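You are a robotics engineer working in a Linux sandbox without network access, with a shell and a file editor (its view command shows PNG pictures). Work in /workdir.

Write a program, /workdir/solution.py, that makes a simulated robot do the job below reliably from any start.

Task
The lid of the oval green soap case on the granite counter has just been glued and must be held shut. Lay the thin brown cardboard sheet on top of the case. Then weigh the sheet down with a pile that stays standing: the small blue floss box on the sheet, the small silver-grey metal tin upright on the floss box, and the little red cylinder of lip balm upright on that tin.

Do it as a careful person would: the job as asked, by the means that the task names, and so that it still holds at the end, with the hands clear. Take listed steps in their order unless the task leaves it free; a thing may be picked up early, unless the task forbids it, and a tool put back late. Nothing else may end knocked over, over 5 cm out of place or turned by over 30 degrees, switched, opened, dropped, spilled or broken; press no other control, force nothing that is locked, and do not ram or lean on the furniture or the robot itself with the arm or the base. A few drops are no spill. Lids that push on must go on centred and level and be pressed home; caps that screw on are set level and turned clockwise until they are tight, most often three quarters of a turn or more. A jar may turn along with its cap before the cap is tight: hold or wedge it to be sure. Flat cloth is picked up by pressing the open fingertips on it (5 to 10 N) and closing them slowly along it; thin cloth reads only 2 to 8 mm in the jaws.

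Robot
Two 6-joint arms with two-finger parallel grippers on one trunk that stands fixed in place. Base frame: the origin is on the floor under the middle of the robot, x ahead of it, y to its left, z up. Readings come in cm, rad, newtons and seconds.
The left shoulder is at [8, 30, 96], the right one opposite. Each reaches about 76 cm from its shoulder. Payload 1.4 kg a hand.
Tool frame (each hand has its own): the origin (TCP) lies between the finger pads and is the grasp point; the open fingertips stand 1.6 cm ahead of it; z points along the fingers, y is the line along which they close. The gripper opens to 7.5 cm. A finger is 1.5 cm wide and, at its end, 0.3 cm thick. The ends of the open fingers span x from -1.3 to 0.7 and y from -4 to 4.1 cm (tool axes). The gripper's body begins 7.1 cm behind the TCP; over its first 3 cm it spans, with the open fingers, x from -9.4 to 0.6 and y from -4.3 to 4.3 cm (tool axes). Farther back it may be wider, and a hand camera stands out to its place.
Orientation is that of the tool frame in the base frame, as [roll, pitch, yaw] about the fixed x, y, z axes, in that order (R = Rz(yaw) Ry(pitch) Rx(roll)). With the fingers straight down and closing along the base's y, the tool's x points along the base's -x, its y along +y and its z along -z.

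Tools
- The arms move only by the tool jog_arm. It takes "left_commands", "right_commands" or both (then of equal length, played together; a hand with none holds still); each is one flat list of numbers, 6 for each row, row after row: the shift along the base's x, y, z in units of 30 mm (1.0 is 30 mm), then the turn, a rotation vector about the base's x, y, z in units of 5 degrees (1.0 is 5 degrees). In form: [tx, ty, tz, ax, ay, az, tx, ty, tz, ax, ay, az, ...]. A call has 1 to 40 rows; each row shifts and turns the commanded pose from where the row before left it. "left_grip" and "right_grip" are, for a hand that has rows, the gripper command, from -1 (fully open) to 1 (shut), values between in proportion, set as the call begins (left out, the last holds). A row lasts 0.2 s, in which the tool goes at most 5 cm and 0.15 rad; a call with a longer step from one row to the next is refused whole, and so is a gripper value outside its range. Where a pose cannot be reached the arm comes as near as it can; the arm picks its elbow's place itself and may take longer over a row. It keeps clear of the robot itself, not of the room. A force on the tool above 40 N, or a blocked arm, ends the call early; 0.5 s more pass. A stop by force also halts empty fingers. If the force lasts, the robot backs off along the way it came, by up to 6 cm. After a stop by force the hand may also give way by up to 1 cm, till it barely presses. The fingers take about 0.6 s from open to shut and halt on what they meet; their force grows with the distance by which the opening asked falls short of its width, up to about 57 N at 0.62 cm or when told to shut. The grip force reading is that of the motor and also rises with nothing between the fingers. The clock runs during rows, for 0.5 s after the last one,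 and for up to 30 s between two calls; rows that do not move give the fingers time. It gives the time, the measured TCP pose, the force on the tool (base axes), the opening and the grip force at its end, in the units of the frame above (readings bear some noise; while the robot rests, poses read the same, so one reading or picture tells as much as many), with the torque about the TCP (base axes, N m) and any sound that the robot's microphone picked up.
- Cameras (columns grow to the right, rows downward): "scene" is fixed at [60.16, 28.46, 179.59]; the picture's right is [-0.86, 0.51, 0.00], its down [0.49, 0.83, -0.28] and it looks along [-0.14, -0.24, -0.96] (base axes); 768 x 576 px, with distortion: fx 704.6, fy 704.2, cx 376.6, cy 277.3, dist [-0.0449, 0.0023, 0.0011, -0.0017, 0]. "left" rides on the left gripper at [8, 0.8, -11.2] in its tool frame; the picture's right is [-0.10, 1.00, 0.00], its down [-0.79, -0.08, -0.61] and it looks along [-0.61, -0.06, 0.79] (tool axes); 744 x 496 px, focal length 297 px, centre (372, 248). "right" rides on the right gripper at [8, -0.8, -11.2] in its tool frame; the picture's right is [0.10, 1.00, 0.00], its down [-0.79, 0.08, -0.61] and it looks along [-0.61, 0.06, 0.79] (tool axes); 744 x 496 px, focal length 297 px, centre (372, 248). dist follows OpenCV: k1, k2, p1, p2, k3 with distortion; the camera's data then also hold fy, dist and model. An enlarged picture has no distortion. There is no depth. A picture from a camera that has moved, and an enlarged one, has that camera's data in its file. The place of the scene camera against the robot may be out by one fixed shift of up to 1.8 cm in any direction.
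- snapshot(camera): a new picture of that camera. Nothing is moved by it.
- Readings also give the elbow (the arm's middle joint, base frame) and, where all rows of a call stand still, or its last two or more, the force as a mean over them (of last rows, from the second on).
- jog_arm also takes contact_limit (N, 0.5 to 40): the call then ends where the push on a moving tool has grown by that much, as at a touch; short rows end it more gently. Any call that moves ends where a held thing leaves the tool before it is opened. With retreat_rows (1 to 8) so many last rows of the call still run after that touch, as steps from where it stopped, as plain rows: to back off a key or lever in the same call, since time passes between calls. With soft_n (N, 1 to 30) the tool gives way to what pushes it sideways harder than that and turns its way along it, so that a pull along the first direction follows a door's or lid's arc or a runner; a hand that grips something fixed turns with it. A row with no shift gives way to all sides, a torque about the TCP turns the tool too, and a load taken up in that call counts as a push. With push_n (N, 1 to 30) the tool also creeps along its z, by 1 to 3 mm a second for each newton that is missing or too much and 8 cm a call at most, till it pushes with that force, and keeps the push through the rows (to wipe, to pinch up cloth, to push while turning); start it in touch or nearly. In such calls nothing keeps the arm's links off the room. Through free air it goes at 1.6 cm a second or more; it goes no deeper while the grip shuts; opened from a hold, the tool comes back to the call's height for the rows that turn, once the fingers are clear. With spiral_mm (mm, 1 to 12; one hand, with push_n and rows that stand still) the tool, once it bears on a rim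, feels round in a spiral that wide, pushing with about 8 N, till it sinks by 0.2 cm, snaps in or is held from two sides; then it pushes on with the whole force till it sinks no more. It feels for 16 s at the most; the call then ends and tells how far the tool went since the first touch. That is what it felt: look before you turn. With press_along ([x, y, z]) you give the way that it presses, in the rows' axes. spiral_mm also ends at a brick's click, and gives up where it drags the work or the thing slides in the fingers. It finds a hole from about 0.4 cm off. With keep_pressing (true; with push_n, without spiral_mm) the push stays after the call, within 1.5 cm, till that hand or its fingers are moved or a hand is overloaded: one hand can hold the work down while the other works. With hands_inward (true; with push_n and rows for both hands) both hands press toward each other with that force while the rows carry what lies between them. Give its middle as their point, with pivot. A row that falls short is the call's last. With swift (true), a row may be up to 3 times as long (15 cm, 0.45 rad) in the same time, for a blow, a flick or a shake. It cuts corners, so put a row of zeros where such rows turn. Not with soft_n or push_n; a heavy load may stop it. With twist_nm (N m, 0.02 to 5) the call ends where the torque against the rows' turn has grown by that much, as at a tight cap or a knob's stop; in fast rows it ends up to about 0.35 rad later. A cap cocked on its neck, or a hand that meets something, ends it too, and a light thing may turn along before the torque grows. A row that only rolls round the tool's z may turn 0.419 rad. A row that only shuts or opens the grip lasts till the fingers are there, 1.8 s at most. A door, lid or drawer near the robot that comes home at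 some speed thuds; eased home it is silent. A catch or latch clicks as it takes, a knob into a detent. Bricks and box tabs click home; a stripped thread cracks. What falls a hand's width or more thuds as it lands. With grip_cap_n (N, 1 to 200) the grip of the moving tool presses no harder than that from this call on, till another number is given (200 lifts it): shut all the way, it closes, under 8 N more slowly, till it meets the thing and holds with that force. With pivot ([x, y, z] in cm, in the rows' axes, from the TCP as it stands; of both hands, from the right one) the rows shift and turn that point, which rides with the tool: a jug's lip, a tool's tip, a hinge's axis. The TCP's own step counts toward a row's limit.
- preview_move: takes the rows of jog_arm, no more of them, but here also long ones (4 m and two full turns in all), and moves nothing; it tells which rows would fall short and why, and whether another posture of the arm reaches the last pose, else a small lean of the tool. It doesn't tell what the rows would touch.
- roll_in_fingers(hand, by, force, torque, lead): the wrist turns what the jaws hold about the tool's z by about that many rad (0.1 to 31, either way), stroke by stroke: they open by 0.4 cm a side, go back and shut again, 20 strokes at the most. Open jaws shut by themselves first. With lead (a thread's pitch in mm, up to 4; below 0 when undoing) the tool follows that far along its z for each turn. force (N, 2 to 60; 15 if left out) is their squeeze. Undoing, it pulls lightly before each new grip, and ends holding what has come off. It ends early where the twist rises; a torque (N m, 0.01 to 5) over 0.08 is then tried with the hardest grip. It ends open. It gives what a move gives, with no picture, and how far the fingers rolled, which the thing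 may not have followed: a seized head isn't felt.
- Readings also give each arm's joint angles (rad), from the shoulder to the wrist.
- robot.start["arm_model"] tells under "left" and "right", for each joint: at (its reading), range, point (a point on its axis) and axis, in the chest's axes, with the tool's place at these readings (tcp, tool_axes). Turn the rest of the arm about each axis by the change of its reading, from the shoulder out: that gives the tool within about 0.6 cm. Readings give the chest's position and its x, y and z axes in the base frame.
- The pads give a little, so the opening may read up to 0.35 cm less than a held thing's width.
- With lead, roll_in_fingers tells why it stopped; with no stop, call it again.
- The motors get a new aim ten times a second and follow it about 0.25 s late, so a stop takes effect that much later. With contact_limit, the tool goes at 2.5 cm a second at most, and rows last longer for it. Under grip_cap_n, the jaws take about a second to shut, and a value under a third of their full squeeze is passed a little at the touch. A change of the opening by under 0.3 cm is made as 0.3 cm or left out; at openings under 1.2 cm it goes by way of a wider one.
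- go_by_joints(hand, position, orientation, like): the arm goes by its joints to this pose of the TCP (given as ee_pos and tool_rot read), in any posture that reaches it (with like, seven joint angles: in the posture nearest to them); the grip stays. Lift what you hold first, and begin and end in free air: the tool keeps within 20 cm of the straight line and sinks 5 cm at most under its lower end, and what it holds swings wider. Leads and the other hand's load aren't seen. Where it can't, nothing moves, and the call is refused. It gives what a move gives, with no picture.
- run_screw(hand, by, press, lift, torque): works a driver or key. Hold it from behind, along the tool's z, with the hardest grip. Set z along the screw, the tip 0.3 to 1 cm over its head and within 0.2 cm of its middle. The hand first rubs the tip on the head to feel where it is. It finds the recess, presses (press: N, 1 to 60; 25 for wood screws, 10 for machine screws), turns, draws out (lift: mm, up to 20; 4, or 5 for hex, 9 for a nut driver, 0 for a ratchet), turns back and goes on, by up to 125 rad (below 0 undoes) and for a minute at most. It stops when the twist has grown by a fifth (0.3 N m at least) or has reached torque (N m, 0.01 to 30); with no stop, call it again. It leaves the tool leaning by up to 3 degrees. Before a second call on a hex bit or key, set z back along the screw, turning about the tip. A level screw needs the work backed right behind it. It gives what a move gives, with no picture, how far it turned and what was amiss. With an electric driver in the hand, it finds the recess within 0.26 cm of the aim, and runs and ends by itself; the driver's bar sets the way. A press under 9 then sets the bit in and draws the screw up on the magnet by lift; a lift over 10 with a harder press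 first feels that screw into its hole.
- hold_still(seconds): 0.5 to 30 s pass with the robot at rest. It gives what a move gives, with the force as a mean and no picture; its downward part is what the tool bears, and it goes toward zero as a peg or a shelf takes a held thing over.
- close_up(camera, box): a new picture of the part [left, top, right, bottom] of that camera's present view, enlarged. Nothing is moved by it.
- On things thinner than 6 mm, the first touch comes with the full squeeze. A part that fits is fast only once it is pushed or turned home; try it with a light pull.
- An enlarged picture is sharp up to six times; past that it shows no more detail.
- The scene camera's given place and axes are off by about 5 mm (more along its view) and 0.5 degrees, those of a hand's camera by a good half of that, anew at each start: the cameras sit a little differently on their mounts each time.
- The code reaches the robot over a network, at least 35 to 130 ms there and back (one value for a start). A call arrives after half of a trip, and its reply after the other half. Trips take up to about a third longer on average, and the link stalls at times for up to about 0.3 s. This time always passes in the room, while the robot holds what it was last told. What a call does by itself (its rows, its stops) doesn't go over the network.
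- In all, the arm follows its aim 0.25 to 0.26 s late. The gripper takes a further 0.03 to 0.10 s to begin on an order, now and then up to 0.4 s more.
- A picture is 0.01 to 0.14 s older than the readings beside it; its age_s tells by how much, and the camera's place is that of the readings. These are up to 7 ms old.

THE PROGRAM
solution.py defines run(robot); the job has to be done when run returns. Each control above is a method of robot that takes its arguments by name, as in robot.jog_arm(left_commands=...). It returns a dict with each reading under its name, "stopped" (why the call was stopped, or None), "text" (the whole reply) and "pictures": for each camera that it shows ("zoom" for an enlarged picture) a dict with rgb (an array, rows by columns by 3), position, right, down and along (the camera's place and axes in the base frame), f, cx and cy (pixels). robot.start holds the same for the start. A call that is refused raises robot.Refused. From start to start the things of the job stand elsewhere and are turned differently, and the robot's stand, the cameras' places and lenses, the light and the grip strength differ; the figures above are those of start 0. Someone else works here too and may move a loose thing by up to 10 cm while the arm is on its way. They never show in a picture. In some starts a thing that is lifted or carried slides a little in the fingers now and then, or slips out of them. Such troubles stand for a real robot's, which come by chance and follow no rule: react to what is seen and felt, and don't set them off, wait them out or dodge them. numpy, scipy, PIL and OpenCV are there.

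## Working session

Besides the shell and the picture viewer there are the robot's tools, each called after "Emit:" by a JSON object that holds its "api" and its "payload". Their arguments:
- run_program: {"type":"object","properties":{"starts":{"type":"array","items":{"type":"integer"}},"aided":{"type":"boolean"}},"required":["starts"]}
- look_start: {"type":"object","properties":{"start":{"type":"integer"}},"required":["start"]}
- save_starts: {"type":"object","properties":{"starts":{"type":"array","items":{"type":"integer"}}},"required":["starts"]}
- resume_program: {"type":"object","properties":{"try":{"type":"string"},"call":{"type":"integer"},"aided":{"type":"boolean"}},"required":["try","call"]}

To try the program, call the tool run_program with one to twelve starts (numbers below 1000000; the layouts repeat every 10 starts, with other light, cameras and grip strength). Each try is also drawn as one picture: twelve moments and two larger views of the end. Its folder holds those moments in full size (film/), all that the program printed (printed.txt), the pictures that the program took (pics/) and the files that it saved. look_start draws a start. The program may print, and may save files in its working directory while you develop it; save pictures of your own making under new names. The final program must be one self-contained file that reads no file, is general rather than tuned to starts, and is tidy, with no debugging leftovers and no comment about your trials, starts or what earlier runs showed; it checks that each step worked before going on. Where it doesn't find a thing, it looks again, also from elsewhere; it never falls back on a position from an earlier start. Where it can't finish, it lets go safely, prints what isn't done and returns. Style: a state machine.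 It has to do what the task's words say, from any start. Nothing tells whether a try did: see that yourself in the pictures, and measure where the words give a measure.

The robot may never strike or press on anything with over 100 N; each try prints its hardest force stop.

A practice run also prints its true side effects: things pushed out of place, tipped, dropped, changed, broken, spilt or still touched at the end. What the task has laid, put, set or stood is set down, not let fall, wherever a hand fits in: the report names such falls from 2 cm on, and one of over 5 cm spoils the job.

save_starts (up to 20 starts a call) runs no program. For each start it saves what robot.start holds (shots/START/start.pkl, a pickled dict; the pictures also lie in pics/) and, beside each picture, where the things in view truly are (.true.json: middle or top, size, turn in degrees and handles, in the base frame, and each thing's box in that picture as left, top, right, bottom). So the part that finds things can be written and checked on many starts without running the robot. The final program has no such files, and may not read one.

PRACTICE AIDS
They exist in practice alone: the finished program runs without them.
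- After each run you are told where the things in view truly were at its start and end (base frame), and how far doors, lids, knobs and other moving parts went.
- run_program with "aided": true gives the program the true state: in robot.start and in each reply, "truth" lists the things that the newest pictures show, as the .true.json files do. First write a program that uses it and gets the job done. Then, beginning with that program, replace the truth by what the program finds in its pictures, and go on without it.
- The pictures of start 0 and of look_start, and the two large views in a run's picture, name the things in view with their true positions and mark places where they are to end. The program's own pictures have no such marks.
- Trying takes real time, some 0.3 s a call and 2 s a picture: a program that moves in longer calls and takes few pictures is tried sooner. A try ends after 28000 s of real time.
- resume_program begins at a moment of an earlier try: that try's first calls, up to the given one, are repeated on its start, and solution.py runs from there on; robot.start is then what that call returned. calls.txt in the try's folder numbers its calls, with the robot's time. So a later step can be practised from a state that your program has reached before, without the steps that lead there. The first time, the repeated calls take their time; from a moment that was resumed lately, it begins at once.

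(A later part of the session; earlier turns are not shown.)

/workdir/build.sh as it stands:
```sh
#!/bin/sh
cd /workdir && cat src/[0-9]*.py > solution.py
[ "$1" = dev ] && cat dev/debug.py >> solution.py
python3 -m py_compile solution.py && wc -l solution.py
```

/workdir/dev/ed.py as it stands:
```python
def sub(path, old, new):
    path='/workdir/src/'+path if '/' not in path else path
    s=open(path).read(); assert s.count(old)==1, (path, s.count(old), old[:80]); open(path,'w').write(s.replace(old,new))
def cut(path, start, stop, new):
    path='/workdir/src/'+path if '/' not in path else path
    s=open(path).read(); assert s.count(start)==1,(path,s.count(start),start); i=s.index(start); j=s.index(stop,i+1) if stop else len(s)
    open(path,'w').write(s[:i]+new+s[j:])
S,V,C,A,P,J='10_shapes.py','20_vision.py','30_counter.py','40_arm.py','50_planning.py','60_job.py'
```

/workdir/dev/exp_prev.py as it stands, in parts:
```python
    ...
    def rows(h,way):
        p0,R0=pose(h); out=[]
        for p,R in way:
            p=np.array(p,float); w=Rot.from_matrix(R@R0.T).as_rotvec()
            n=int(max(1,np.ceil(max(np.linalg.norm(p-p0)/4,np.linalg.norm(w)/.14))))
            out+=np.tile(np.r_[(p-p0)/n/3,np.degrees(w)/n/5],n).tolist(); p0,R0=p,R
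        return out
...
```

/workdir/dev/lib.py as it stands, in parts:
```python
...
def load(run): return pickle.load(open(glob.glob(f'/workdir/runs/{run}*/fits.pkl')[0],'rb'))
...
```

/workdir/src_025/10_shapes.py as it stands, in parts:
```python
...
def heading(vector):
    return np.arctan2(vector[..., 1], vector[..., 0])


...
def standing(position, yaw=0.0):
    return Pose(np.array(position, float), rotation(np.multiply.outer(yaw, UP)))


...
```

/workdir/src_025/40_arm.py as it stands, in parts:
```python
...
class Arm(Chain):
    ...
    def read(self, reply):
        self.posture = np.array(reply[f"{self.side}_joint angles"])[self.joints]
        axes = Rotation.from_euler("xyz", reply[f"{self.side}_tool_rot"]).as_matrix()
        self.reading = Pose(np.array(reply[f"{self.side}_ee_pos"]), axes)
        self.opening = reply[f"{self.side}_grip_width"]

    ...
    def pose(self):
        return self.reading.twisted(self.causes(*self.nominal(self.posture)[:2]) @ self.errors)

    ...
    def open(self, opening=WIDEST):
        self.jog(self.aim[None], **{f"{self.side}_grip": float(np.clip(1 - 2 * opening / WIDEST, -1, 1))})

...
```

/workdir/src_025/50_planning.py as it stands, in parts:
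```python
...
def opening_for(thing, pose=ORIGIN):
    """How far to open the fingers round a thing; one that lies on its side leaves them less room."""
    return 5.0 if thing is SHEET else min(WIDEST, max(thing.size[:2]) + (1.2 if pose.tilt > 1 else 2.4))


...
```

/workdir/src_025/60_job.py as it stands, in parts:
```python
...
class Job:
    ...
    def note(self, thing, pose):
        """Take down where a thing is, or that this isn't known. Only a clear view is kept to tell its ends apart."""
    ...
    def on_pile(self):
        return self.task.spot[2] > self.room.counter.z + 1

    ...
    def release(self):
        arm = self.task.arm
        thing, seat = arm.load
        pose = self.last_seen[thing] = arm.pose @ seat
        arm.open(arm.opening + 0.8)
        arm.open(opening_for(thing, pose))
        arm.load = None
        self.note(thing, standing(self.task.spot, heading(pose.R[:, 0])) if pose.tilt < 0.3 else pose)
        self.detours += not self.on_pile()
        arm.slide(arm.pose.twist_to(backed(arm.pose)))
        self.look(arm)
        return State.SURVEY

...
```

```bash
cd /workdir && cat src/40_arm.py
```

```text
# ---------------------------------------------------------------- the arms

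WIDEST = 7.5
BLADE = np.array([(0.45, 0, 1.55), (0.45, 0.15, 1.55), (-0.6, 0, 1.55), (-0.6, 0.15, 1.55),
                  (0.8, 0, -4.9), (0.8, 2, -4.9), (-5.5, 0, -4.9), (-1, 2, -4.9)])
FINGERS = {side: Thing("finger", Solid(BLADE * [1, side, 1]), is_dark) for side in (1, -1)}
ROOTS = {side: block((-9.4, 0.7), (0, 2.4 * side), (-7.1, -4.9)) for side in (1, -1)}
RAIL = block((-9.4, 0.8), (-4.3, 4.3), (-9, -5))
MOTOR = Solid(lathe(1, 1, [(3, -9), (3.6, -15), (4.2, -18), (4.2, -27)], 8).corners - [4.45, 0, 0])
STALK = block((-1.5, 7.6), (-1.2, 1.2), (-12.4, -11.6))
CAMERA = block((-1, 1), (-1, 1), (-2, 0))
BERTH = block((-12, 12), (-7.5, 7.5), (-40, 4.5))
CUBE = block((-1, 1), (-1, 1), (-1, 1)).corners


def gripper(opening):
    """The (solid, pose) pairs of a gripper in its tool frame; the two blades come first."""
    jaws = {side: standing((0, side * opening / 2, 0)) for side in (1, -1)}
    return ([(FINGERS[side].solid, jaw) for side, jaw in jaws.items()]
            + [(ROOTS[side], jaw) for side, jaw in jaws.items()] + [(RAIL, ORIGIN)])


def span(twists):
    """Length of twists, a turn counting as the way of a point 25 cm from its axis."""
    return np.linalg.norm(twists * [1, 1, 1, 25, 25, 25], axis=-1)


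class Chain:
    """An arm's kinematics, and a Kalman filter for how far its tool truly is from where the motors tell."""

    # The causes of that error: shift, turn and scale of the map, offsets of the joints, shift and turn of the tool.
    SPREADS = np.repeat([2.0, 0.5 * DEG, 0.004, 3 * DEG, 0.4, 2 * DEG], [3, 3, 1, 6, 3, 3])
    SCATTER = np.diag(np.repeat([0.1, 0.2 * DEG], 3) ** 2)

    def __init__(self, model, chest):
        self.joints = np.any(model["axis"], axis=1)
        self.zero = np.array(model["at"])[self.joints]
        self.low, self.high = (np.array(model["range"])[self.joints] + [0.03, -0.03]).T
        self.points = np.array(model["point"])[self.joints] + chest
        self.axes = np.array(model["axis"])[self.joints]
        self.axes /= np.linalg.norm(self.axes, axis=1, keepdims=True)
        self.tool = Pose(model["tcp"] + chest, Rotation.from_matrix(np.transpose(model["tool_axes"])).as_matrix())
        upper, fore = np.diff(self.points[1:4], axis=0)
        self.low[2] = self.zero[2] - np.arccos(upper @ fore / np.linalg.norm(upper) / np.linalg.norm(fore)) + 0.3
        self.errors, self.doubts = np.zeros(len(self.SPREADS)), np.diag(self.SPREADS ** 2)

    def nominal(self, postures):
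        """Tool poses as the motors tell them, their Jacobians, and the places of the joints."""
        frame, pivots, axes = ORIGIN, [], []
        for point, axis, angles in zip(self.points, self.axes, (postures - self.zero).T):
            turn = rotation(np.multiply.outer(angles, axis))
            frame = frame @ Pose(point - turn @ point, turn)
            pivots.append(frame(point))
            axes.append(frame.R @ axis)
        tool, pivots, axes = frame @ self.tool, np.stack(pivots, -2), np.stack(axes, -2)
        return tool, np.concatenate([np.cross(axes, tool.p[..., None, :] - pivots), axes], -1).swapaxes(-1, -2), pivots

    def causes(self, tool, jacobian):
        """The twist of the tool that each cause of error brings about."""
        arms = tool.p - self.tool.p
        in_tool, scale = np.zeros_like(jacobian), np.zeros_like(jacobian[..., :1])
        in_tool[..., :3, :3] = in_tool[..., 3:, 3:] = tool.R
        scale[..., :3, 0] = arms
        return np.concatenate([lever(arms), scale, jacobian, in_tool], -1)

    def forward(self, postures):
        tool, jacobian, _ = self.nominal(postures)
        return tool.twisted(self.causes(tool, jacobian) @ self.errors)

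    def facing(self, poses):
        """Postures that face an array of poses, from which to solve for them."""
        postures = np.tile([0.0, 0.3, 1.7, 0.3, np.pi / 2, 0.0], (len(poses.p), 1))
        postures[:, 0] = self.axes[0, 2] * heading(poses.p - self.points[0])
        return postures

    def solve(self, poses, seed):
        """Postures for an array of poses, and how far each keeps from the joints' limits (-1: out of reach)."""
        weights = np.array([0.05, 0.05, 0.05, 1, 1, 1])
        postures = np.broadcast_to(seed, (len(poses.p), 6))
        for _ in range(30):
            tool, jacobian, _ = self.nominal(postures)
            miss = tool.twisted(self.causes(tool, jacobian) @ self.errors).twist_to(poses) * weights
            if np.abs(miss).max() < 2e-4:
                break
            jacobian = jacobian * weights[:, None]
            across = jacobian.swapaxes(1, 2)
            step = (across @ np.linalg.solve(jacobian @ across + 1e-3 * np.eye(6), miss[..., None]))[..., 0]
            step /= np.maximum(1, np.abs(step).max(1, keepdims=True) / 0.5)
            postures = np.clip(postures + step, self.low, self.high)
        slack = np.minimum(postures - self.low, self.high - postures).min(1)
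        return postures, np.where(np.abs(miss).max(1) < 3e-3, slack, -1.0)

    def doubt(self, postures):
        """Uncertainty of the true tool pose, as a span."""
        causes = self.causes(*self.nominal(postures)[:2])
        return span(np.sqrt(np.einsum("...ij,jk,...ik->...i", causes, self.doubts, causes)))

    def learn(self, posture, error, covariance):
        """Take in a measured error, unless it is at odds with the earlier ones."""
        causes = self.causes(*self.nominal(posture)[:2])
        surprise = error - causes @ self.errors
        trust = np.linalg.inv(causes @ self.doubts @ causes.T + covariance + self.SCATTER)
        if surprise @ trust @ surprise <= 60:
            gain = self.doubts @ causes.T @ trust
            self.errors = self.errors + gain @ surprise
            self.doubts = self.doubts - gain @ causes @ self.doubts


class Arm(Chain):
    """One arm of the robot with its gripper and camera."""

    FRICTION = np.array([0.15, 0.62, 0.45, 0.35, 0.21, 0.21]) * DEG

    def __init__(self, robot, side):
        super().__init__(robot.start["arm_model"][side], np.array(robot.start["chest position"]))
        self.robot, self.side = robot, side
        self.shoulder = self.points[0]
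        self.read(robot.start)
        self.gains = white_gains(robot.start["pictures"][side])
        self.first_view = View(robot.start["pictures"][side], self.gains)
        self.stated_mount = self.mount = self.reading.inverse() @ self.first_view.pose
        self.aim, self.lead, self.load = self.posture, np.zeros(6), None
        self.other, self.mishaps = None, []

    def read(self, reply):
        self.posture = np.array(reply[f"{self.side}_joint angles"])[self.joints]
        axes = Rotation.from_euler("xyz", reply[f"{self.side}_tool_rot"]).as_matrix()
        self.reading = Pose(np.array(reply[f"{self.side}_ee_pos"]), axes)
        self.opening = reply[f"{self.side}_grip_width"]

    @property
    def pose(self):
        return self.reading.twisted(self.causes(*self.nominal(self.posture)[:2]) @ self.errors)

    def parts(self, opening):
        return gripper(opening) + [(MOTOR, ORIGIN), (STALK, ORIGIN), (CAMERA, self.mount)]

    def skin(self, opening, load=None):
        """Points on the hand and on a (thing, pose) in it, and the distance that each is to keep from all else."""
        points = np.concatenate([pose(solid.skin) for solid, pose in self.parts(opening)])
        margins = np.where(points[:, 2] > -0.5, 0.4, 0.8)
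        if load:
            points = np.r_[points, load[1](load[0].solid.skin)]
        return points, np.r_[margins, np.full(len(points) - len(margins), 0.5)]

    def clearance(self, room, tools, skin, without=()):
        """The room that each point of the hand has to spare at each of an array of tool poses."""
        points, margins = tools(skin[0]), skin[1]
        from_other = BERTH.distance(self.other.pose.inverse()(points))
        return np.minimum.reduce([room.from_things(points, without), room.from_furniture(points), from_other]) - margins

    def misgivings(self, tools):
        """How much tool poses are like those at which something went wrong."""
        return sum(np.exp(-span(tools.twist_to(mishap)) / 5) for mishap in self.mishaps)

    @property
    def empty(self):
        return self.load is None or self.opening < 0.5 * min(self.load[0].size) - 0.1

    @property
    def rest_posture(self):
        rest = aimed([self.shoulder * [1, 1, 0] + (18, 0, COUNTER_HEIGHT + 16)], [0.0], 30 * DEG)
        return self.solve(rest, self.facing(rest))[0][0]

    @property
    def parked(self):
        return np.abs(self.posture - self.rest_posture).max() < 0.2

    def held(self):
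        return [(self.load[0].solid, self.pose @ self.load[1])] if self.load else []

    def jaws(self):
        """What hides things from the hand's own camera."""
        tool = self.pose
        return [(solid, tool @ pose) for solid, pose in gripper(self.opening)]

    def bulk(self):
        """What hides things from the scene camera."""
        tool, pivots = self.pose, self.nominal(self.posture)[2]
        links = [Solid(np.r_[a + 4.5 * CUBE, b + 4.5 * CUBE]) for a, b in zip(pivots[1:4], pivots[2:5])]
        return [(solid, tool @ pose) for solid, pose in self.parts(self.opening)] + [(link, ORIGIN) for link in links]

    # ---- moving

    def jog(self, aims, **options):
        """Give the joints one aim after the other."""
        for first in range(0, len(aims), 39):
            part = aims[first:first + 39]
            tools = self.nominal(np.r_[[self.aim], part, part[-1:]])[0]
            rows = tools.at(np.s_[:-1]).twist_to(tools.at(np.s_[1:])) / np.repeat([3, 5 * DEG], 3)
            reply = self.robot.jog_arm(**{f"{self.side}_commands": rows.ravel().tolist()}, **options)
            self.read(reply)
            self.aim = part[-1]
            if reply["stopped"] or "out of reach" in reply["text"]:
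                self.aim, self.lead = self.posture, np.zeros(6)
                if "left the tool" in reply["text"]:
                    self.opening = 0.0
                else:
                    self.mishaps.append(self.pose)
                raise Trouble(f"the {self.side} arm was stopped: {reply['stopped'] or 'out of reach'}")

    def trace(self, postures, step):
        """Postures along straight lines through the given ones, at most `step` apart and closer at both ends."""
        fine = np.concatenate([np.linspace(a, b, 12) for a, b in zip(postures, postures[1:])])
        tools = self.nominal(fine)[0]
        way = np.r_[0, np.cumsum(span(tools.at(np.s_[:-1]).twist_to(tools.at(np.s_[1:]))) + 1e-9)]
        count = np.arange(2 + int(way[-1] / step + min(2.0, way[-1] / step)))
        marks = np.r_[0, np.cumsum(np.minimum(3, 1 + np.minimum(count, count[::-1])))]
        return np.array([np.interp(marks * way[-1] / marks[-1], way, angles) for angles in fine.T]).T

    def follow(self, postures, step):
        """Go through postures, with each joint's aim ahead by as much as friction holds the joint back.

        The shoulder's friction grows with the stretch of the arm; FRICTION holds for half a metre.
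        """
        stretch = np.hypot(*(self.forward(postures[-1]).p - self.shoulder)[:2])
        aims, friction = [self.aim], self.FRICTION * [1, stretch / 50, 1, 1, 1, 1]
        low, high = np.minimum(self.low - 0.03, self.aim), np.maximum(self.high + 0.03, self.aim)
        for change in np.diff(self.trace(postures, step), axis=0):
            lead = np.clip(self.lead + 6 * change, -friction, friction)
            aims.append(np.clip(aims[-1] + change + lead - self.lead, low, high))
            self.lead = lead
        self.jog(np.array(aims[1:]))

    def slide(self, twist, step=0.6):
        """Move the tool in a straight line."""
        shares = np.linspace(0, 1, 2 + int(span(twist) / 2))[1:]
        poses = self.forward(self.posture).twisted(np.outer(shares, twist))
        self.follow(np.r_[[self.posture], self.solve(poses, self.posture)[0]], step)

    def settle(self, goal, tolerance=0.2):
        """Slide to a pose and take up what the soft joints leave of the way."""
        for _ in range(5):
            twist = self.pose.twist_to(goal)
            if np.abs(twist[:3]).max() < tolerance and np.abs(twist[3:]).max() < 0.1 * tolerance:
                return
            self.slide(twist)
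        if np.linalg.norm(goal.p - self.pose.p) > tolerance + 0.6:
            raise Trouble(f"the {self.side} hand is held up")

    def lower(self, goal):
        """Sink to a pose, or till the tool stays behind because it is borne, and leave no push. Whether it is borne."""
        shortfall, unpressed = 0.0, (self.aim, self.lead)
        for _ in range(8):
            twist, height = self.pose.twist_to(goal), self.pose.p[2]
            if -twist[2] < (0.45 if shortfall else 0.2) or shortfall > 0.8:
                break
            steer, sink = 0.6 * (twist[2] < -0.6), min(1.2, 0.08 - 0.6 * twist[2])
            self.slide(np.r_[steer * twist[:2], -sink, steer * twist[3:]], 0.3)
            sunk = height - self.pose.p[2]
            if sunk < 0.4 * sink:
                shortfall += sink - sunk
            else:
                shortfall, unpressed = 0.0, (self.aim, self.lead)
        if shortfall:
            aim, self.lead = unpressed
            self.jog(aim[None])
        return shortfall > 0

    def open(self, opening=WIDEST):
        self.jog(self.aim[None], **{f"{self.side}_grip": float(np.clip(1 - 2 * opening / WIDEST, -1, 1))})

    def shut(self, force):
        self.jog(np.tile(self.aim, (6, 1)), grip_cap_n=force, **{f"{self.side}_grip": 1.0})

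    # ---- seeing

    def look(self):
        view = View(self.robot.snapshot(camera=self.side)["pictures"][self.side], self.gains)
        self.reading = view.pose @ self.stated_mount.inverse()
        view.pose = self.pose @ self.mount
        return view

    def find_fingers(self):
        """Correct the camera's place on the hand by where it sees the open fingers."""
        views = [self.first_view, self.look()]
        for view in views:
            view.pose = self.stated_mount
        fingers = [(FINGERS[side], standing((0, side * WIDEST / 2, 0))) for side in (1, -1)]
        fit = fit_outline(fingers, views, freedom([0.3] * 3, [0.005] * 3), gripper(WIDEST)[2:])
        if fit.edge > 0.35:
            self.mount = fingers[0][1] @ fit.pose.inverse() @ self.stated_mount

    def locate(self, view, counter, blockers):
        """Learn from the granite in a view that was just taken where the hand truly is."""
        doubt = self.doubt(self.posture)
        searches = (60, 12, 4) if doubt > 2 else (24, 6) if doubt > 0.6 else (10, 4)
        placed = counter.place_camera(view, blockers + self.jaws() + self.held(), searches)
        if placed is not None:
            camera, covariance = placed
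            tool = camera @ self.mount.inverse()
            carry = lever(tool.p - camera.p)
            self.learn(self.posture, self.reading.twist_to(tool), carry @ covariance @ carry.T)
            view.pose = self.pose @ self.mount
```

```bash
cd /workdir && cp solution.py solution_025.py && cat > solution.py <<'E'
def run(robot):
    print(robot.start["text"])
    print(robot.jog_arm(left_commands=[0]*12)["text"])
E
ls runs/025_start633/pics | sed -n '1,3p'; ls runs/025_start633/pics | awk -F_ '$1>=195 && $1<=300' | grep png | tr '\n' ' '
```

```text
000_left.json
000_left.png
000_right.json
197_left.png 199_left.png 200_scene.png 202_left.png 203_scene.png 205_left.png 206_scene.png 208_left.png 209_scene.png 211_left.png 212_scene.png 213_left.png 214_scene.png 217_left.png 218_scene.png 221_left.png 222_scene.png 227_scene.png 228_zoom.png 229_zoom.png 231_left.png 232_scene.png 234_left.png 235_scene.png 237_left.png 238_scene.png 240_left.png 241_scene.png 243_left.png 244_scene.png 246_scene.png 247_zoom.png 248_zoom.png 249_zoom.png 250_zoom.png 251_zoom.png 252_zoom.png 254_left.png 255_scene.png 256_scene.png 257_zoom.png 258_zoom.png 259_zoom.png 260_zoom.png 261_zoom.png 263_left.png 264_scene.png 266_left.png 267_scene.png 268_left.png 269_scene.png 272_left.png 273_scene.png 276_left.png 277_scene.png 281_left.png 283_scene.png 284_zoom.png 285_zoom.png 286_zoom.png 287_zoom.png 288_zoom.png 289_zoom.png 290_zoom.png 292_left.png 294_left.png 296_left.png 
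```

Emit:
{"api": "resume_program", "payload": {"try": "025_start633", "call": 205}}

```text
start 633: the program ran to its end; ended at 277 s after 1 calls; force stops 0; side effects: none; picture: runs/026_start633/film.png
truly, at the start (base frame, cm): cardboard sheet middle [45.5, 8.2, 86.2], turned -90.0 degrees; soap box middle [66.1, -0.1, 88.0], turned 157.0 degrees; floss box middle [45.7, 36.5, 87.5], turned 131.0 degrees; small tin middle [56.6, 35.6, 89.5], turned 64.0 degrees; lip balm middle [49.0, 19.1, 89.0], turned -90.0 degrees; body lotion bottle middle [50.0, 46.0, 93.3], turned -40.0 degrees; body lotion pump middle [49.7, 45.6, 103.0], slid to -0.0 (shut 0.0, open 1.3); hand wash bottle middle [57.5, 46.2, 91.8], turned -10.0 degrees; hand wash pump middle [57.4, 45.9, 100.0], slid to -0.0 (shut 0.0, open 1.3); soap tub middle [68.5, 43.6, 89.0], turned -90.0 degrees; round soap cake middle [68.5, 43.6, 90.5], turned -90.0 degrees; lid middle [64.5, -55.2, 77.7], turned -100.0 degrees; stand mirror glass middle [56.5, -47.5, 58.5], turned to 0.0 degrees (shut -30.0, open 45.0); washbasin tap middle [75.7, 43.0, 107.1], turned to 0.0 degrees (shut 0.0, open 120.0); cleaning alcohol bottle middle [64.5, -55.2, 64.4], turned -100.0 degrees; stand mirror middle [56.3, -47.5, 54.3], turned -82.0 degrees
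truly, at the end (base frame, cm): cardboard sheet middle [66.3, -0.4, 90.2], turned -49.0 degrees; soap box middle [66.1, -0.1, 88.0], turned 157.0 degrees; floss box middle [66.2, -0.1, 91.9], turned 63.0 degrees; small tin middle [66.5, -0.5, 96.9], turned 37.0 degrees; lip balm middle [49.0, 19.1, 89.0], turned -89.0 degrees; soap sliver middle [83.0, 0.0, 86.3], turned -90.0 degrees; nail brush middle [88.2, 5.5, 88.8], turned 0.0 degrees; lid middle [99.4, 3.8, 109.0], turned -65.0 degrees; disinfectant bottle middle [99.4, 3.8, 97.9], turned -65.0 degrees; wooden spatula middle [85.5, -35.0, 103.2], turned -85.0 degrees; sponge middle [101.5, 14.8, 89.4]; rag middle [86.8, -30.8, 78.6], its own corners [[86.1, -25.6, 76.6], [93.7, -28.6, 76.6], [83.6, -38.5, 78.6], [88.2, -34.3, 77.3]], 38% lying open; small pot middle [96.5, 28.8, 89.8], turned -65.0 degrees; washbasin tap middle [75.7, 43.0, 107.1], turned to 0.0 degrees (shut 0.0, open 120.0)
truly, parts that move: body lotion pump slides from 0 (shut) to 13 (open) mm: -0 at the start, -0 to -0 on the way, -0 at the end; hand wash pump slides from 0 (shut) to 13 (open) mm: -0 at the start, -0 to -0 on the way, -0 at the end; stand mirror glass turns from -30 (shut) to 45 (open) degrees: 0 at the start, 0 to 0 on the way, 0 at the end; washbasin tap turns from 0 (shut) to 120 (open) degrees: 0 at the start, 0 to 0 on the way, 0 at the end
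clock: 276.0
left_ee_pos: [67.32, -0.8, 102.63]
left_tool_rot: [3.095, 1.112, 2.637]
left_ft_force: [-3.8, 1.7, 0.1]
left_ft_torque: [0.0, -0.01, 0.03]
left_grip_width: 5.5
left_gripper_force: 0.0
left_joint angles: [0.469, 1.105, 0.0, 0.326, 0.597, 1.587, -0.016]
left_elbow: [28.8, 18.41, 107.92]
right_ee_pos: [23.25, -29.05, 102.31]
right_tool_rot: [-3.138, 0.555, -3.129]
right_ft_force: [0.5, -0.3, -0.2]
right_ft_torque: [0.04, -0.05, -0.03]
right_grip_width: 4.96
right_gripper_force: 0.0
right_joint angles: [0.077, -0.709, 0.0, 2.154, 1.143, 1.609, 0.054]
right_elbow: [-9.08, -31.21, 115.99]
left joints allow a turn about the tool's z of: [0.0, 0.0]
chest position: [-0.0, 0.0, 96.01]
chest axes: [[1.0, 0.0, 0.0], [0.0, 1.0, 0.0], [0.0, 0.0, 1.0]]
clock: 276.9
left_ee_pos: [67.32, -0.79, 102.63]
left_tool_rot: [3.095, 1.112, 2.637]
left_ft_force: [-3.0, 1.0, -0.6]
left_mean force: [-3.32, 1.05, -0.29]
left_ft_torque: [0.01, -0.03, 0.02]
left_grip_width: 5.5
left_gripper_force: 0.1
left_joint angles: [0.469, 1.105, 0.0, 0.326, 0.597, 1.587, -0.016]
left_elbow: [28.8, 18.41, 107.92]
right_ee_pos: [23.25, -29.05, 102.31]
right_tool_rot: [-3.138, 0.555, -3.129]
right_ft_force: [-0.3, -0.2, -0.5]
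right_mean force: [-0.18, -0.41, -0.59]
right_ft_torque: [0.0, -0.05, 0.01]
right_grip_width: 4.96
right_gripper_force: 0.0
right_joint angles: [0.077, -0.709, 0.0, 2.154, 1.143, 1.609, 0.054]
right_elbow: [-9.08, -31.21, 115.99]
left joints allow a turn about the tool's z of: [0.0, 0.0]
chest position: [-0.0, 0.0, 96.01]
chest axes: [[1.0, 0.0, 0.0], [0.0, 1.0, 0.0], [0.0, 0.0, 1.0]]
```

```bash
cd /workdir && cat > solution.py <<'E'
def run(robot):
    def show(r):
        print(r.get("stopped"), [l for l in r["text"].splitlines() if not l.startswith(("right", "chest"))])
    show(robot.start)
    show(robot.jog_arm(left_commands=[0]*12, left_grip=1-2*5.5/7.5))
E
grep -n "^TIN\|^FLOSS\|^BALM\|^SHEET\|^CASE" -A2 src/10_shapes.py; cat runs/026_start633/calls.txt | tail -5
```

```text
232:FLOSS_BOX = bevelled_block(2.9, 3.1, 3.0, 0.2)
233-BELOW_LABEL = Solid(FLOSS_BOX.corners[FLOSS_BOX.corners[:, 2] < 2.9])
234:CASE = Thing("soap case", lathe(6.45, 4.6, [(0.66, 0), (0.93, 1), (1, 2.35), (0.95, 3.35), (0.63, 4)]), is_green)
235:SHEET = Thing("cardboard sheet", block((-9.25, 9.25), (-5, 5), (0, 0.4)), is_cardboard)
236:FLOSS = Thing("floss box", FLOSS_BOX, is_blue, top=((BELOW_LABEL, is_blue), (FLOSS_BOX, is_blue_or_label)),
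237-              glossy=True, topples=((1, 0, 0), (0, 1, 0)), grips=((1.9, 0), (2.3, 0), (2.3, 1.2)))
238:TIN = Thing("tin", can(2.4, 7.0, 0.15), is_metal, top=((lathe(2.4, 2.4, [(1, 6.85), (0.94, 7)]), is_metal),),
239-            glossy=True, round=True, topples=((0, 1, 0),), grips=((4.2, 0), (5.2, 0)))
240:BALM = Thing("lip balm", can(1.6, 6.0, 0.15), is_red,
241-             glossy=True, round=True, topples=((0, 1, 0),), grips=((3.6, 0), (4.5, 0)))
242-PILE = (CASE, SHEET, FLOSS, TIN, BALM)
202 271.6 s snapshot
203 271.8 s snapshot
204 273.8 s jog_arm
205 276.0 s jog_arm
206 276.9 s jog_arm
```

Emit:
{"api": "resume_program", "payload": {"try": "025_start633", "call": 204}}

```text
start 633: the program ran to its end; ended at 275 s after 1 calls; force stops 0; side effects: none; picture: runs/027_start633/film.png
truly, at the start (base frame, cm): cardboard sheet middle [45.5, 8.2, 86.2], turned -90.0 degrees; soap box middle [66.1, -0.1, 88.0], turned 157.0 degrees; floss box middle [45.7, 36.5, 87.5], turned 131.0 degrees; small tin middle [56.6, 35.6, 89.5], turned 64.0 degrees; lip balm middle [49.0, 19.1, 89.0], turned -90.0 degrees; body lotion bottle middle [50.0, 46.0, 93.3], turned -40.0 degrees; body lotion pump middle [49.7, 45.6, 103.0], slid to -0.0 (shut 0.0, open 1.3); hand wash bottle middle [57.5, 46.2, 91.8], turned -10.0 degrees; hand wash pump middle [57.4, 45.9, 100.0], slid to -0.0 (shut 0.0, open 1.3); soap tub middle [68.5, 43.6, 89.0], turned -90.0 degrees; round soap cake middle [68.5, 43.6, 90.5], turned -90.0 degrees; lid middle [64.5, -55.2, 77.7], turned -100.0 degrees; stand mirror glass middle [56.5, -47.5, 58.5], turned to 0.0 degrees (shut -30.0, open 45.0); washbasin tap middle [75.7, 43.0, 107.1], turned to 0.0 degrees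 (shut 0.0, open 120.0); cleaning alcohol bottle middle [64.5, -55.2, 64.4], turned -100.0 degrees; stand mirror middle [56.3, -47.5, 54.3], turned -82.0 degrees
truly, at the end (base frame, cm): cardboard sheet middle [66.3, -0.4, 90.2], turned -49.0 degrees; soap box middle [66.1, -0.1, 88.0], turned 157.0 degrees; floss box middle [66.2, -0.1, 91.9], turned 63.0 degrees; small tin middle [66.5, -0.5, 96.9], turned 37.0 degrees; lip balm middle [49.0, 19.1, 89.0], turned -89.0 degrees; soap sliver middle [83.0, 0.0, 86.3], turned -90.0 degrees; nail brush middle [88.2, 5.5, 88.8], turned 0.0 degrees; disinfectant bottle middle [99.4, 3.8, 97.9], turned -65.0 degrees; lid middle [99.4, 3.8, 109.0], turned -65.0 degrees; sponge middle [101.5, 14.8, 89.4]; wooden spatula middle [85.5, -35.0, 103.2], turned -85.0 degrees; rag middle [86.8, -30.8, 78.6], its own corners [[86.1, -25.6, 76.6], [93.7, -28.6, 76.6], [83.6, -38.5, 78.6], [88.2, -34.3, 77.3]], 38% lying open; small pot middle [96.5, 28.8, 89.8], turned -65.0 degrees; small brush middle [88.1, 37.3, 87.0], turned -65.0 degrees
truly, parts that move: body lotion pump slides from 0 (shut) to 13 (open) mm: -0 at the start, -0 to -0 on the way, -0 at the end; hand wash pump slides from 0 (shut) to 13 (open) mm: -0 at the start, -0 to -0 on the way, -0 at the end; stand mirror glass turns from -30 (shut) to 45 (open) degrees: 0 at the start, 0 to 0 on the way, 0 at the end; washbasin tap turns from 0 (shut) to 120 (open) degrees: 0 at the start, 0 to 0 on the way, 0 at the end
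None ['clock: 273.8', 'left_ee_pos: [67.23, -0.73, 98.83]', 'left_tool_rot: [3.098, 1.112, 2.641]', 'left_ft_force: [-0.6, 0.4, 0.4]', 'left_mean force: [-0.35, 0.53, -0.05]', 'left_ft_torque: [-0.01, 0.0, 0.02]', 'left_grip_width: 5.5', 'left_gripper_force: 0.1', 'left_joint angles: [0.469, 0.974, 0.0, 0.735, 0.321, 1.587, -0.014]', 'left_elbow: [27.3, 19.2, 110.8]', 'left hand out of reach, approached as far as the arm can: row 1 (row 1: the arm is stretched; short by 0.0 cm and 0.052 rad)', "left joints allow a turn about the tool's z of: [1.92, -2.094]"]
None ['clock: 274.8', 'left_ee_pos: [67.23, -0.73, 98.83]', 'left_tool_rot: [3.098, 1.112, 2.641]', 'left_ft_force: [0.3, 0.6, 0.0]', 'left_mean force: [-0.34, -0.09, 0.04]', 'left_ft_torque: [0.0, -0.02, -0.01]', 'left_grip_width: 5.5', 'left_gripper_force: 0.0', 'left_joint angles: [0.469, 0.974, 0.0, 0.735, 0.321, 1.587, -0.014]', 'left_elbow: [27.3, 19.2, 110.8]', "left joints allow a turn about the tool's z of: [1.92, -2.094]"]
```

```bash
cd /workdir && cp solution_025.py solution.py; cat dev/show.py | head -40; grep -rh "out of reach" runs/*/log.txt 2>/dev/null | cut -c1-260 | head -20; for s in 637 639; do echo $s; ls runs/025_start$s/pics | grep "scene.png" | tr '\n' ' ' | sed 's/_scene.png//g'; echo; done
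```

```text
exec(open('/workdir/dev/lib.py').read())
ims=[]
for a in sys.argv[1:]:
    run,ks=a.split(':'); F=load(run)
    for k in ks.split(','):
        f=F[int(k.rstrip('mf'))]; g,v,free,bl=unpack(f)
        im=draw(v,g,[g[0][1],Pose(*f['fit'][0])],mask=patches(v,*g[0])[0][1] if 'm' in k else None,zoom=.6 if 'f' in k else None); cv2.putText(im,f'{run}:{k}',(3,14),0,.45,(255,255,255)); ims.append(im)
sheet(ims)
   !! 150 left hand out of reach, approached as far as the arm can: row 1 (row 1: the arm can't take that pose from this posture; short by 0.0 cm and 0.087 rad)
   !! 617 right hand out of reach, approached as far as the arm can: row 27 (row 27: the arm would meet the other arm; short by 1.5 cm and 0.07 rad)
   !! 619 right hand out of reach, approached as far as the arm can: row 2 (row 2: the arm would meet the other arm; short by 0.3 cm and 0.052 rad)
   !! 771 right hand out of reach, approached as far as the arm can: row 18 (row 18: the arm would meet the other arm; short by 0.8 cm and 0.017 rad)
   !! 34 right hand out of reach, approached as far as the arm can: row 26 (row 26: the arm would meet the other arm; short by 0.9 cm and 0.087 rad)
  TROUBLE the right arm was stopped: out of reach
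   !! 35 right hand out of reach, approached as far as the arm can: row 1 (row 1: the arm would meet the other arm; short by 0.3 cm and 0.017 rad)
  TROUBLE the right arm was stopped: out of reach
   !! 36 right hand out of reach, approached as far as the arm can: row 1 (row 1: the arm would meet the other arm; short by 0.3 cm and 0.017 rad)
  TROUBLE the right arm was stopped: out of reach
   !! 37 right hand out of reach, approached as far as the arm can: row 1 (row 1: the arm would meet the other arm; short by 0.5 cm and 0.035 rad)
  TROUBLE the right arm was stopped: out of reach
   !! 38 right hand out of reach, approached as far as the arm can: row 1 (row 1: the arm would meet the other arm; short by 0.6 cm and 0.035 rad)
  TROUBLE the right arm was stopped: out of reach
   !! 39 right hand out of reach, approached as far as the arm can: row 1 (row 1: the arm would meet the other arm; short by 0.5 cm and 0.035 rad)
  TROUBLE the right arm was stopped: out of reach
   !! 40 right hand out of reach, approached as far as the arm can: row 1 (row 1: the arm would meet the other arm; short by 0.5 cm and 0.035 rad)
  TROUBLE the right arm was stopped: out of reach
   !! 41 right hand out of reach, approached as far as the arm can: row 1 (row 1: the arm would meet the other arm; short by 0.6 cm and 0.035 rad)
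  TROUBLE the right arm was stopped: out of reach
637
000 009 015 050 061 064 070 074 086 090 094 098 101 107 114 121 130 133 140 148 151 154 158 166 172 180 183 186 189 197 200 203 206 209 211 214 218 224 231 234 237 240 248 251 254 257 259 262 266 272 278 281 284 287 293 296 299 301 304 308 314 
639
000 009 015 053 064 067 074 077 087 091 095 099 102 106 112 119 128 131 135 138 144 147 150 153 156 158 161 165 171 179 182 185 188 197 203 211 214 219 223 230 233 236 239 241 244 248 254 261 264 267 270 277 280 283 286 289 291 295 298 300 303 307 313 319 322 325 328 335 338 341 343 346 350 356 
```

```bash
cd /workdir && python3 - <<'E'
import cv2, numpy as np
def row(s, ks, box):
    out=[]
    for k in ks:
        im=cv2.imread(f'runs/025_start{s}/pics/{k:03d}_scene.png')[box[1]:box[3],box[0]:box[2]]
        im=cv2.resize(im,(260,200)); cv2.putText(im,f'{s}:{k}',(3,14),0,.5,(255,255,255),2); out.append(im)
    return np.hstack(out)
b7=(250,150,640,450); b9=(280,160,670,460)
cv2.imwrite('dev/m.png',np.vstack([row(637,[121,130,133,140,148,151],b7),row(637,[154,158,166,172,180,183],b7),row(639,[138,144,147,156,158,161],b9),row(639,[165,171,179,182,188,197],b9),row(639,[203,211,214,219,223,230],b9)]))
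E
```

```text
(no output)
```

View /workdir/dev/m.png

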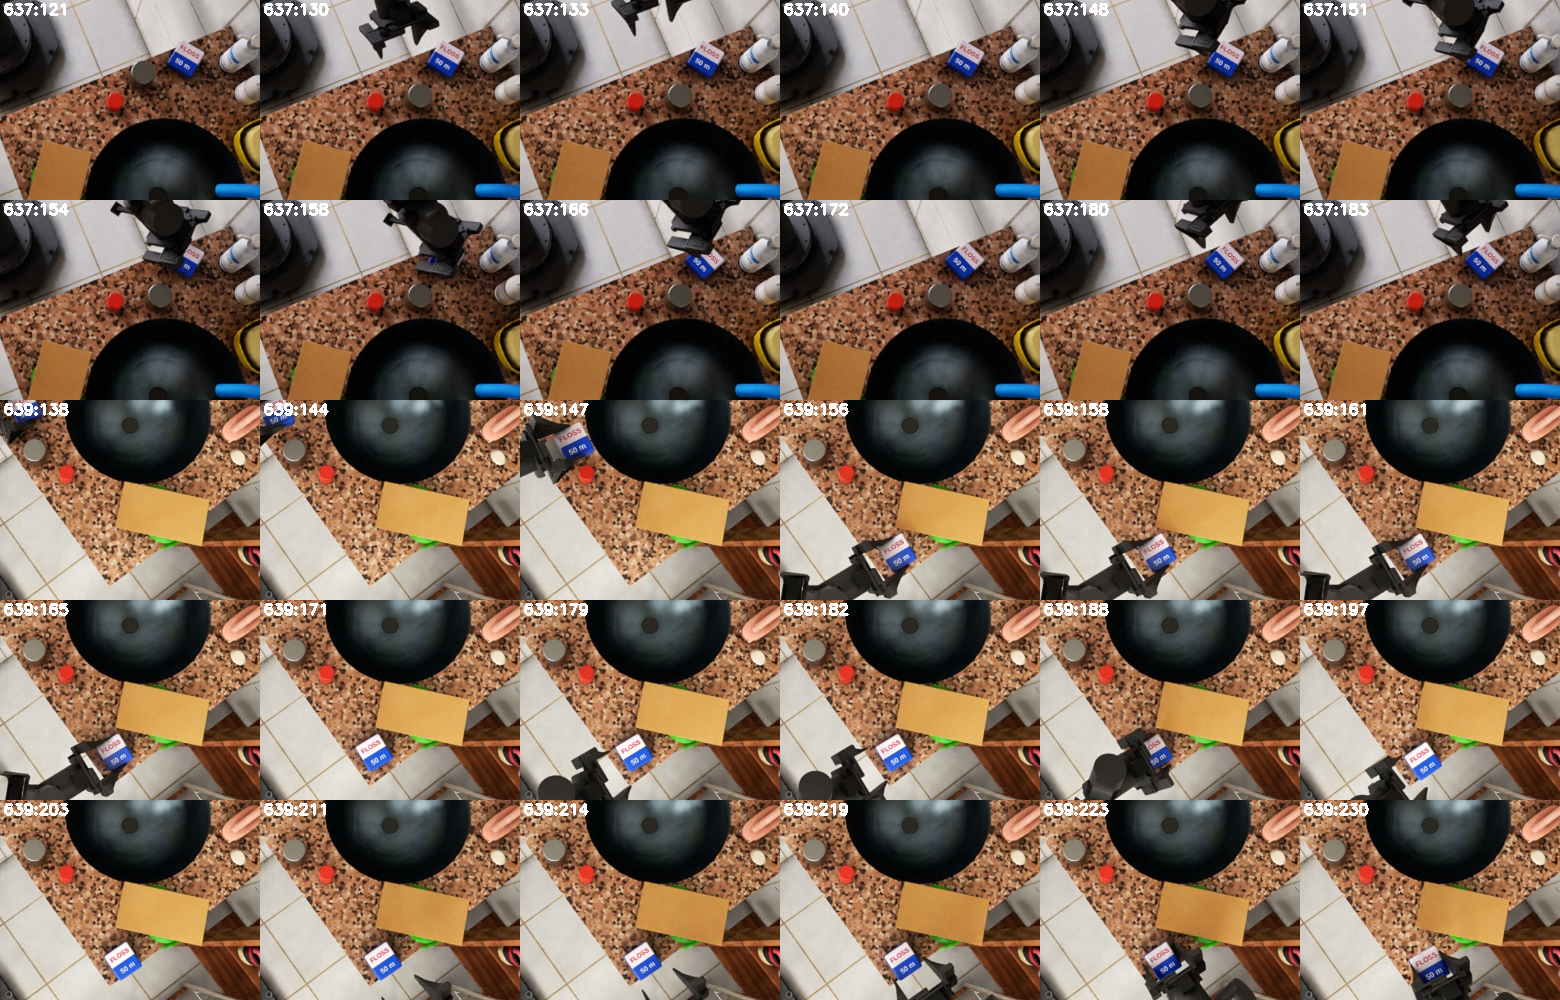

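```bash
cd /workdir && ls runs/027_start633/pics; for f in runs/025_start633/pics/217_left.json runs/025_start633/pics/221_left.json runs/027_start633/pics/000_left.json runs/025_start633/pics/231_left.json; do echo $f; python3 -c "
import json,sys;d=json.load(open('$f'));print({k:d[k] for k in d if k in('position','along','right')})"; done
python3 - <<'E'
exec(open('/workdir/dev/ed.py').read())
sub(A,'''        """Give the joints one aim after the other."""''','''        """Give the joints one aim after the other. Rows that stand still can't fall short."""''')
sub(A,'''            if reply["stopped"] or "out of reach" in reply["text"]:''','''            if reply["stopped"] or "out of reach" in reply["text"] and rows.round(6).any():''')
sub(J,'''        arm.open(arm.opening + 0.8)
        arm.open(opening_for(thing, pose))
        arm.load = None
        self.note(thing, standing(self.task.spot, heading(pose.R[:, 0])) if pose.tilt < 0.3 else pose)
        self.detours += not self.on_pile()
''','''        arm.load = None
        self.note(thing, standing(self.task.spot, heading(pose.R[:, 0])) if pose.tilt < 0.3 else pose)
        self.detours += not self.on_pile()
        arm.open(arm.opening + 0.8)
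        arm.open(opening_for(thing, pose))
''')
E
diff -r src src_025
```

```text
runs/025_start633/pics/217_left.json
{'position': [55.67, 6.07, 97.94], 'right': [0.4728, 0.8744, 0.1091], 'along': [0.8513, -0.4852, 0.1996]}
runs/025_start633/pics/221_left.json
{'position': [55.61, 6.1, 96.71], 'right': [0.4807, 0.8704, 0.1064], 'along': [0.8469, -0.4924, 0.2011]}
runs/027_start633/pics/000_left.json
runs/025_start633/pics/231_left.json
{'position': [45.87, 11.82, 99.92], 'right': [0.4716, 0.8755, 0.1061], 'along': [0.8513, -0.4833, 0.204]}
diff -r src/40_arm.py src_025/40_arm.py
186c186
<         """Give the joints one aim after the other. Rows that stand still can't fall short."""
---
>         """Give the joints one aim after the other."""
194c194
<             if reply["stopped"] or "out of reach" in reply["text"] and rows.round(6).any():
---
>             if reply["stopped"] or "out of reach" in reply["text"]:
diff -r src/60_job.py src_025/60_job.py
468a469,470
>         arm.open(arm.opening + 0.8)
>         arm.open(opening_for(thing, pose))
472,473d473
<         arm.open(arm.opening + 0.8)
<         arm.open(opening_for(thing, pose))ls: cannot access 'runs/027_start633/pics': No such file or directory
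Traceback (most recent call last):
  File "<string>", line 2, in <module>
    import json,sys;d=json.load(open('runs/027_start633/pics/000_left.json'));print({k:d[k] for k in d if k in('position','along','right')})
                                ~~~~^^^^^^^^^^^^^^^^^^^^^^^^^^^^^^^^^^^^^^^^
FileNotFoundError: [Errno 2] No such file or directory: 'runs/027_start633/pics/000_left.json'
```

```bash
cd /workdir && python3 - <<'E'
import numpy as np
from scipy.spatial.transform import Rotation as R
M=R.from_euler('xyz',[3.098,1.112,2.641]).as_matrix(); p=np.array([67.23,-0.73,98.83])
print((p+M@[8,.8,-11.2]).round(2), (M@[-.1,1,0]/1.005).round(3), (M@[-.61,-.06,.79]).round(3))
E
./build.sh && awk 'length>120' solution.py; md5sum solution.py; sed -n 1,60p solution.py
```

```text
[55.44  6.07 96.63] [0.482 0.87  0.108] [ 0.848 -0.493  0.196]
1905 solution.py
eebe14636cd2482cdb7c0a8267e9228b  solution.py
"""Hold the soap case's lid shut: lay the cardboard sheet on it and pile floss box, tin and lip balm on top.

Lengths are in cm and angles in rad. Places are kept in the scene camera's version of the base frame. Each hand
learns where it truly is in that frame by matching its camera's pictures to the pattern of the granite.
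"""
import copy
from collections import namedtuple
from contextlib import suppress
from enum import Enum, auto
from functools import cache, cached_property
from itertools import product

import cv2
import numpy as np
from scipy.optimize import least_squares
from scipy.spatial import ConvexHull
from scipy.spatial.distance import cdist
from scipy.spatial.transform import Rotation

DEG = np.pi / 180
UP = np.array([0.0, 0.0, 1.0])


class Trouble(Exception):
    """A step did not go as planned."""


# ---------------------------------------------------------------- poses and shapes

def rotation(vector):
    return Rotation.from_rotvec(vector).as_matrix()


def turn_of(matrix):
    return Rotation.from_matrix(matrix).as_rotvec()


def heading(vector):
    return np.arctan2(vector[..., 1], vector[..., 0])


def level(yaw):
    return np.stack([np.cos(yaw), np.sin(yaw), np.zeros_like(yaw)], -1)


def combinations(*choices):
    """Every combination of the choices, as one array for each of them."""
    return [values.ravel() for values in np.meshgrid(*choices, indexing="ij")]


class Pose(namedtuple("Pose", "p R")):
    """A rigid frame, or an array of them: origin p, axes in the columns of R."""

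    def __call__(self, points):
        return points @ self.R.swapaxes(-1, -2) + (self.p[..., None, :] if np.ndim(points) > 1 else self.p)

    def __matmul__(self, other):
        return Pose((self.R @ other.p[..., None])[..., 0] + self.p, self.R @ other.R)

    def inverse(self):
```

```bash
cd /workdir && mkdir -p src_028 && cp src/* src_028/ && md5sum solution.py
```

```text
eebe14636cd2482cdb7c0a8267e9228b  solution.py
```

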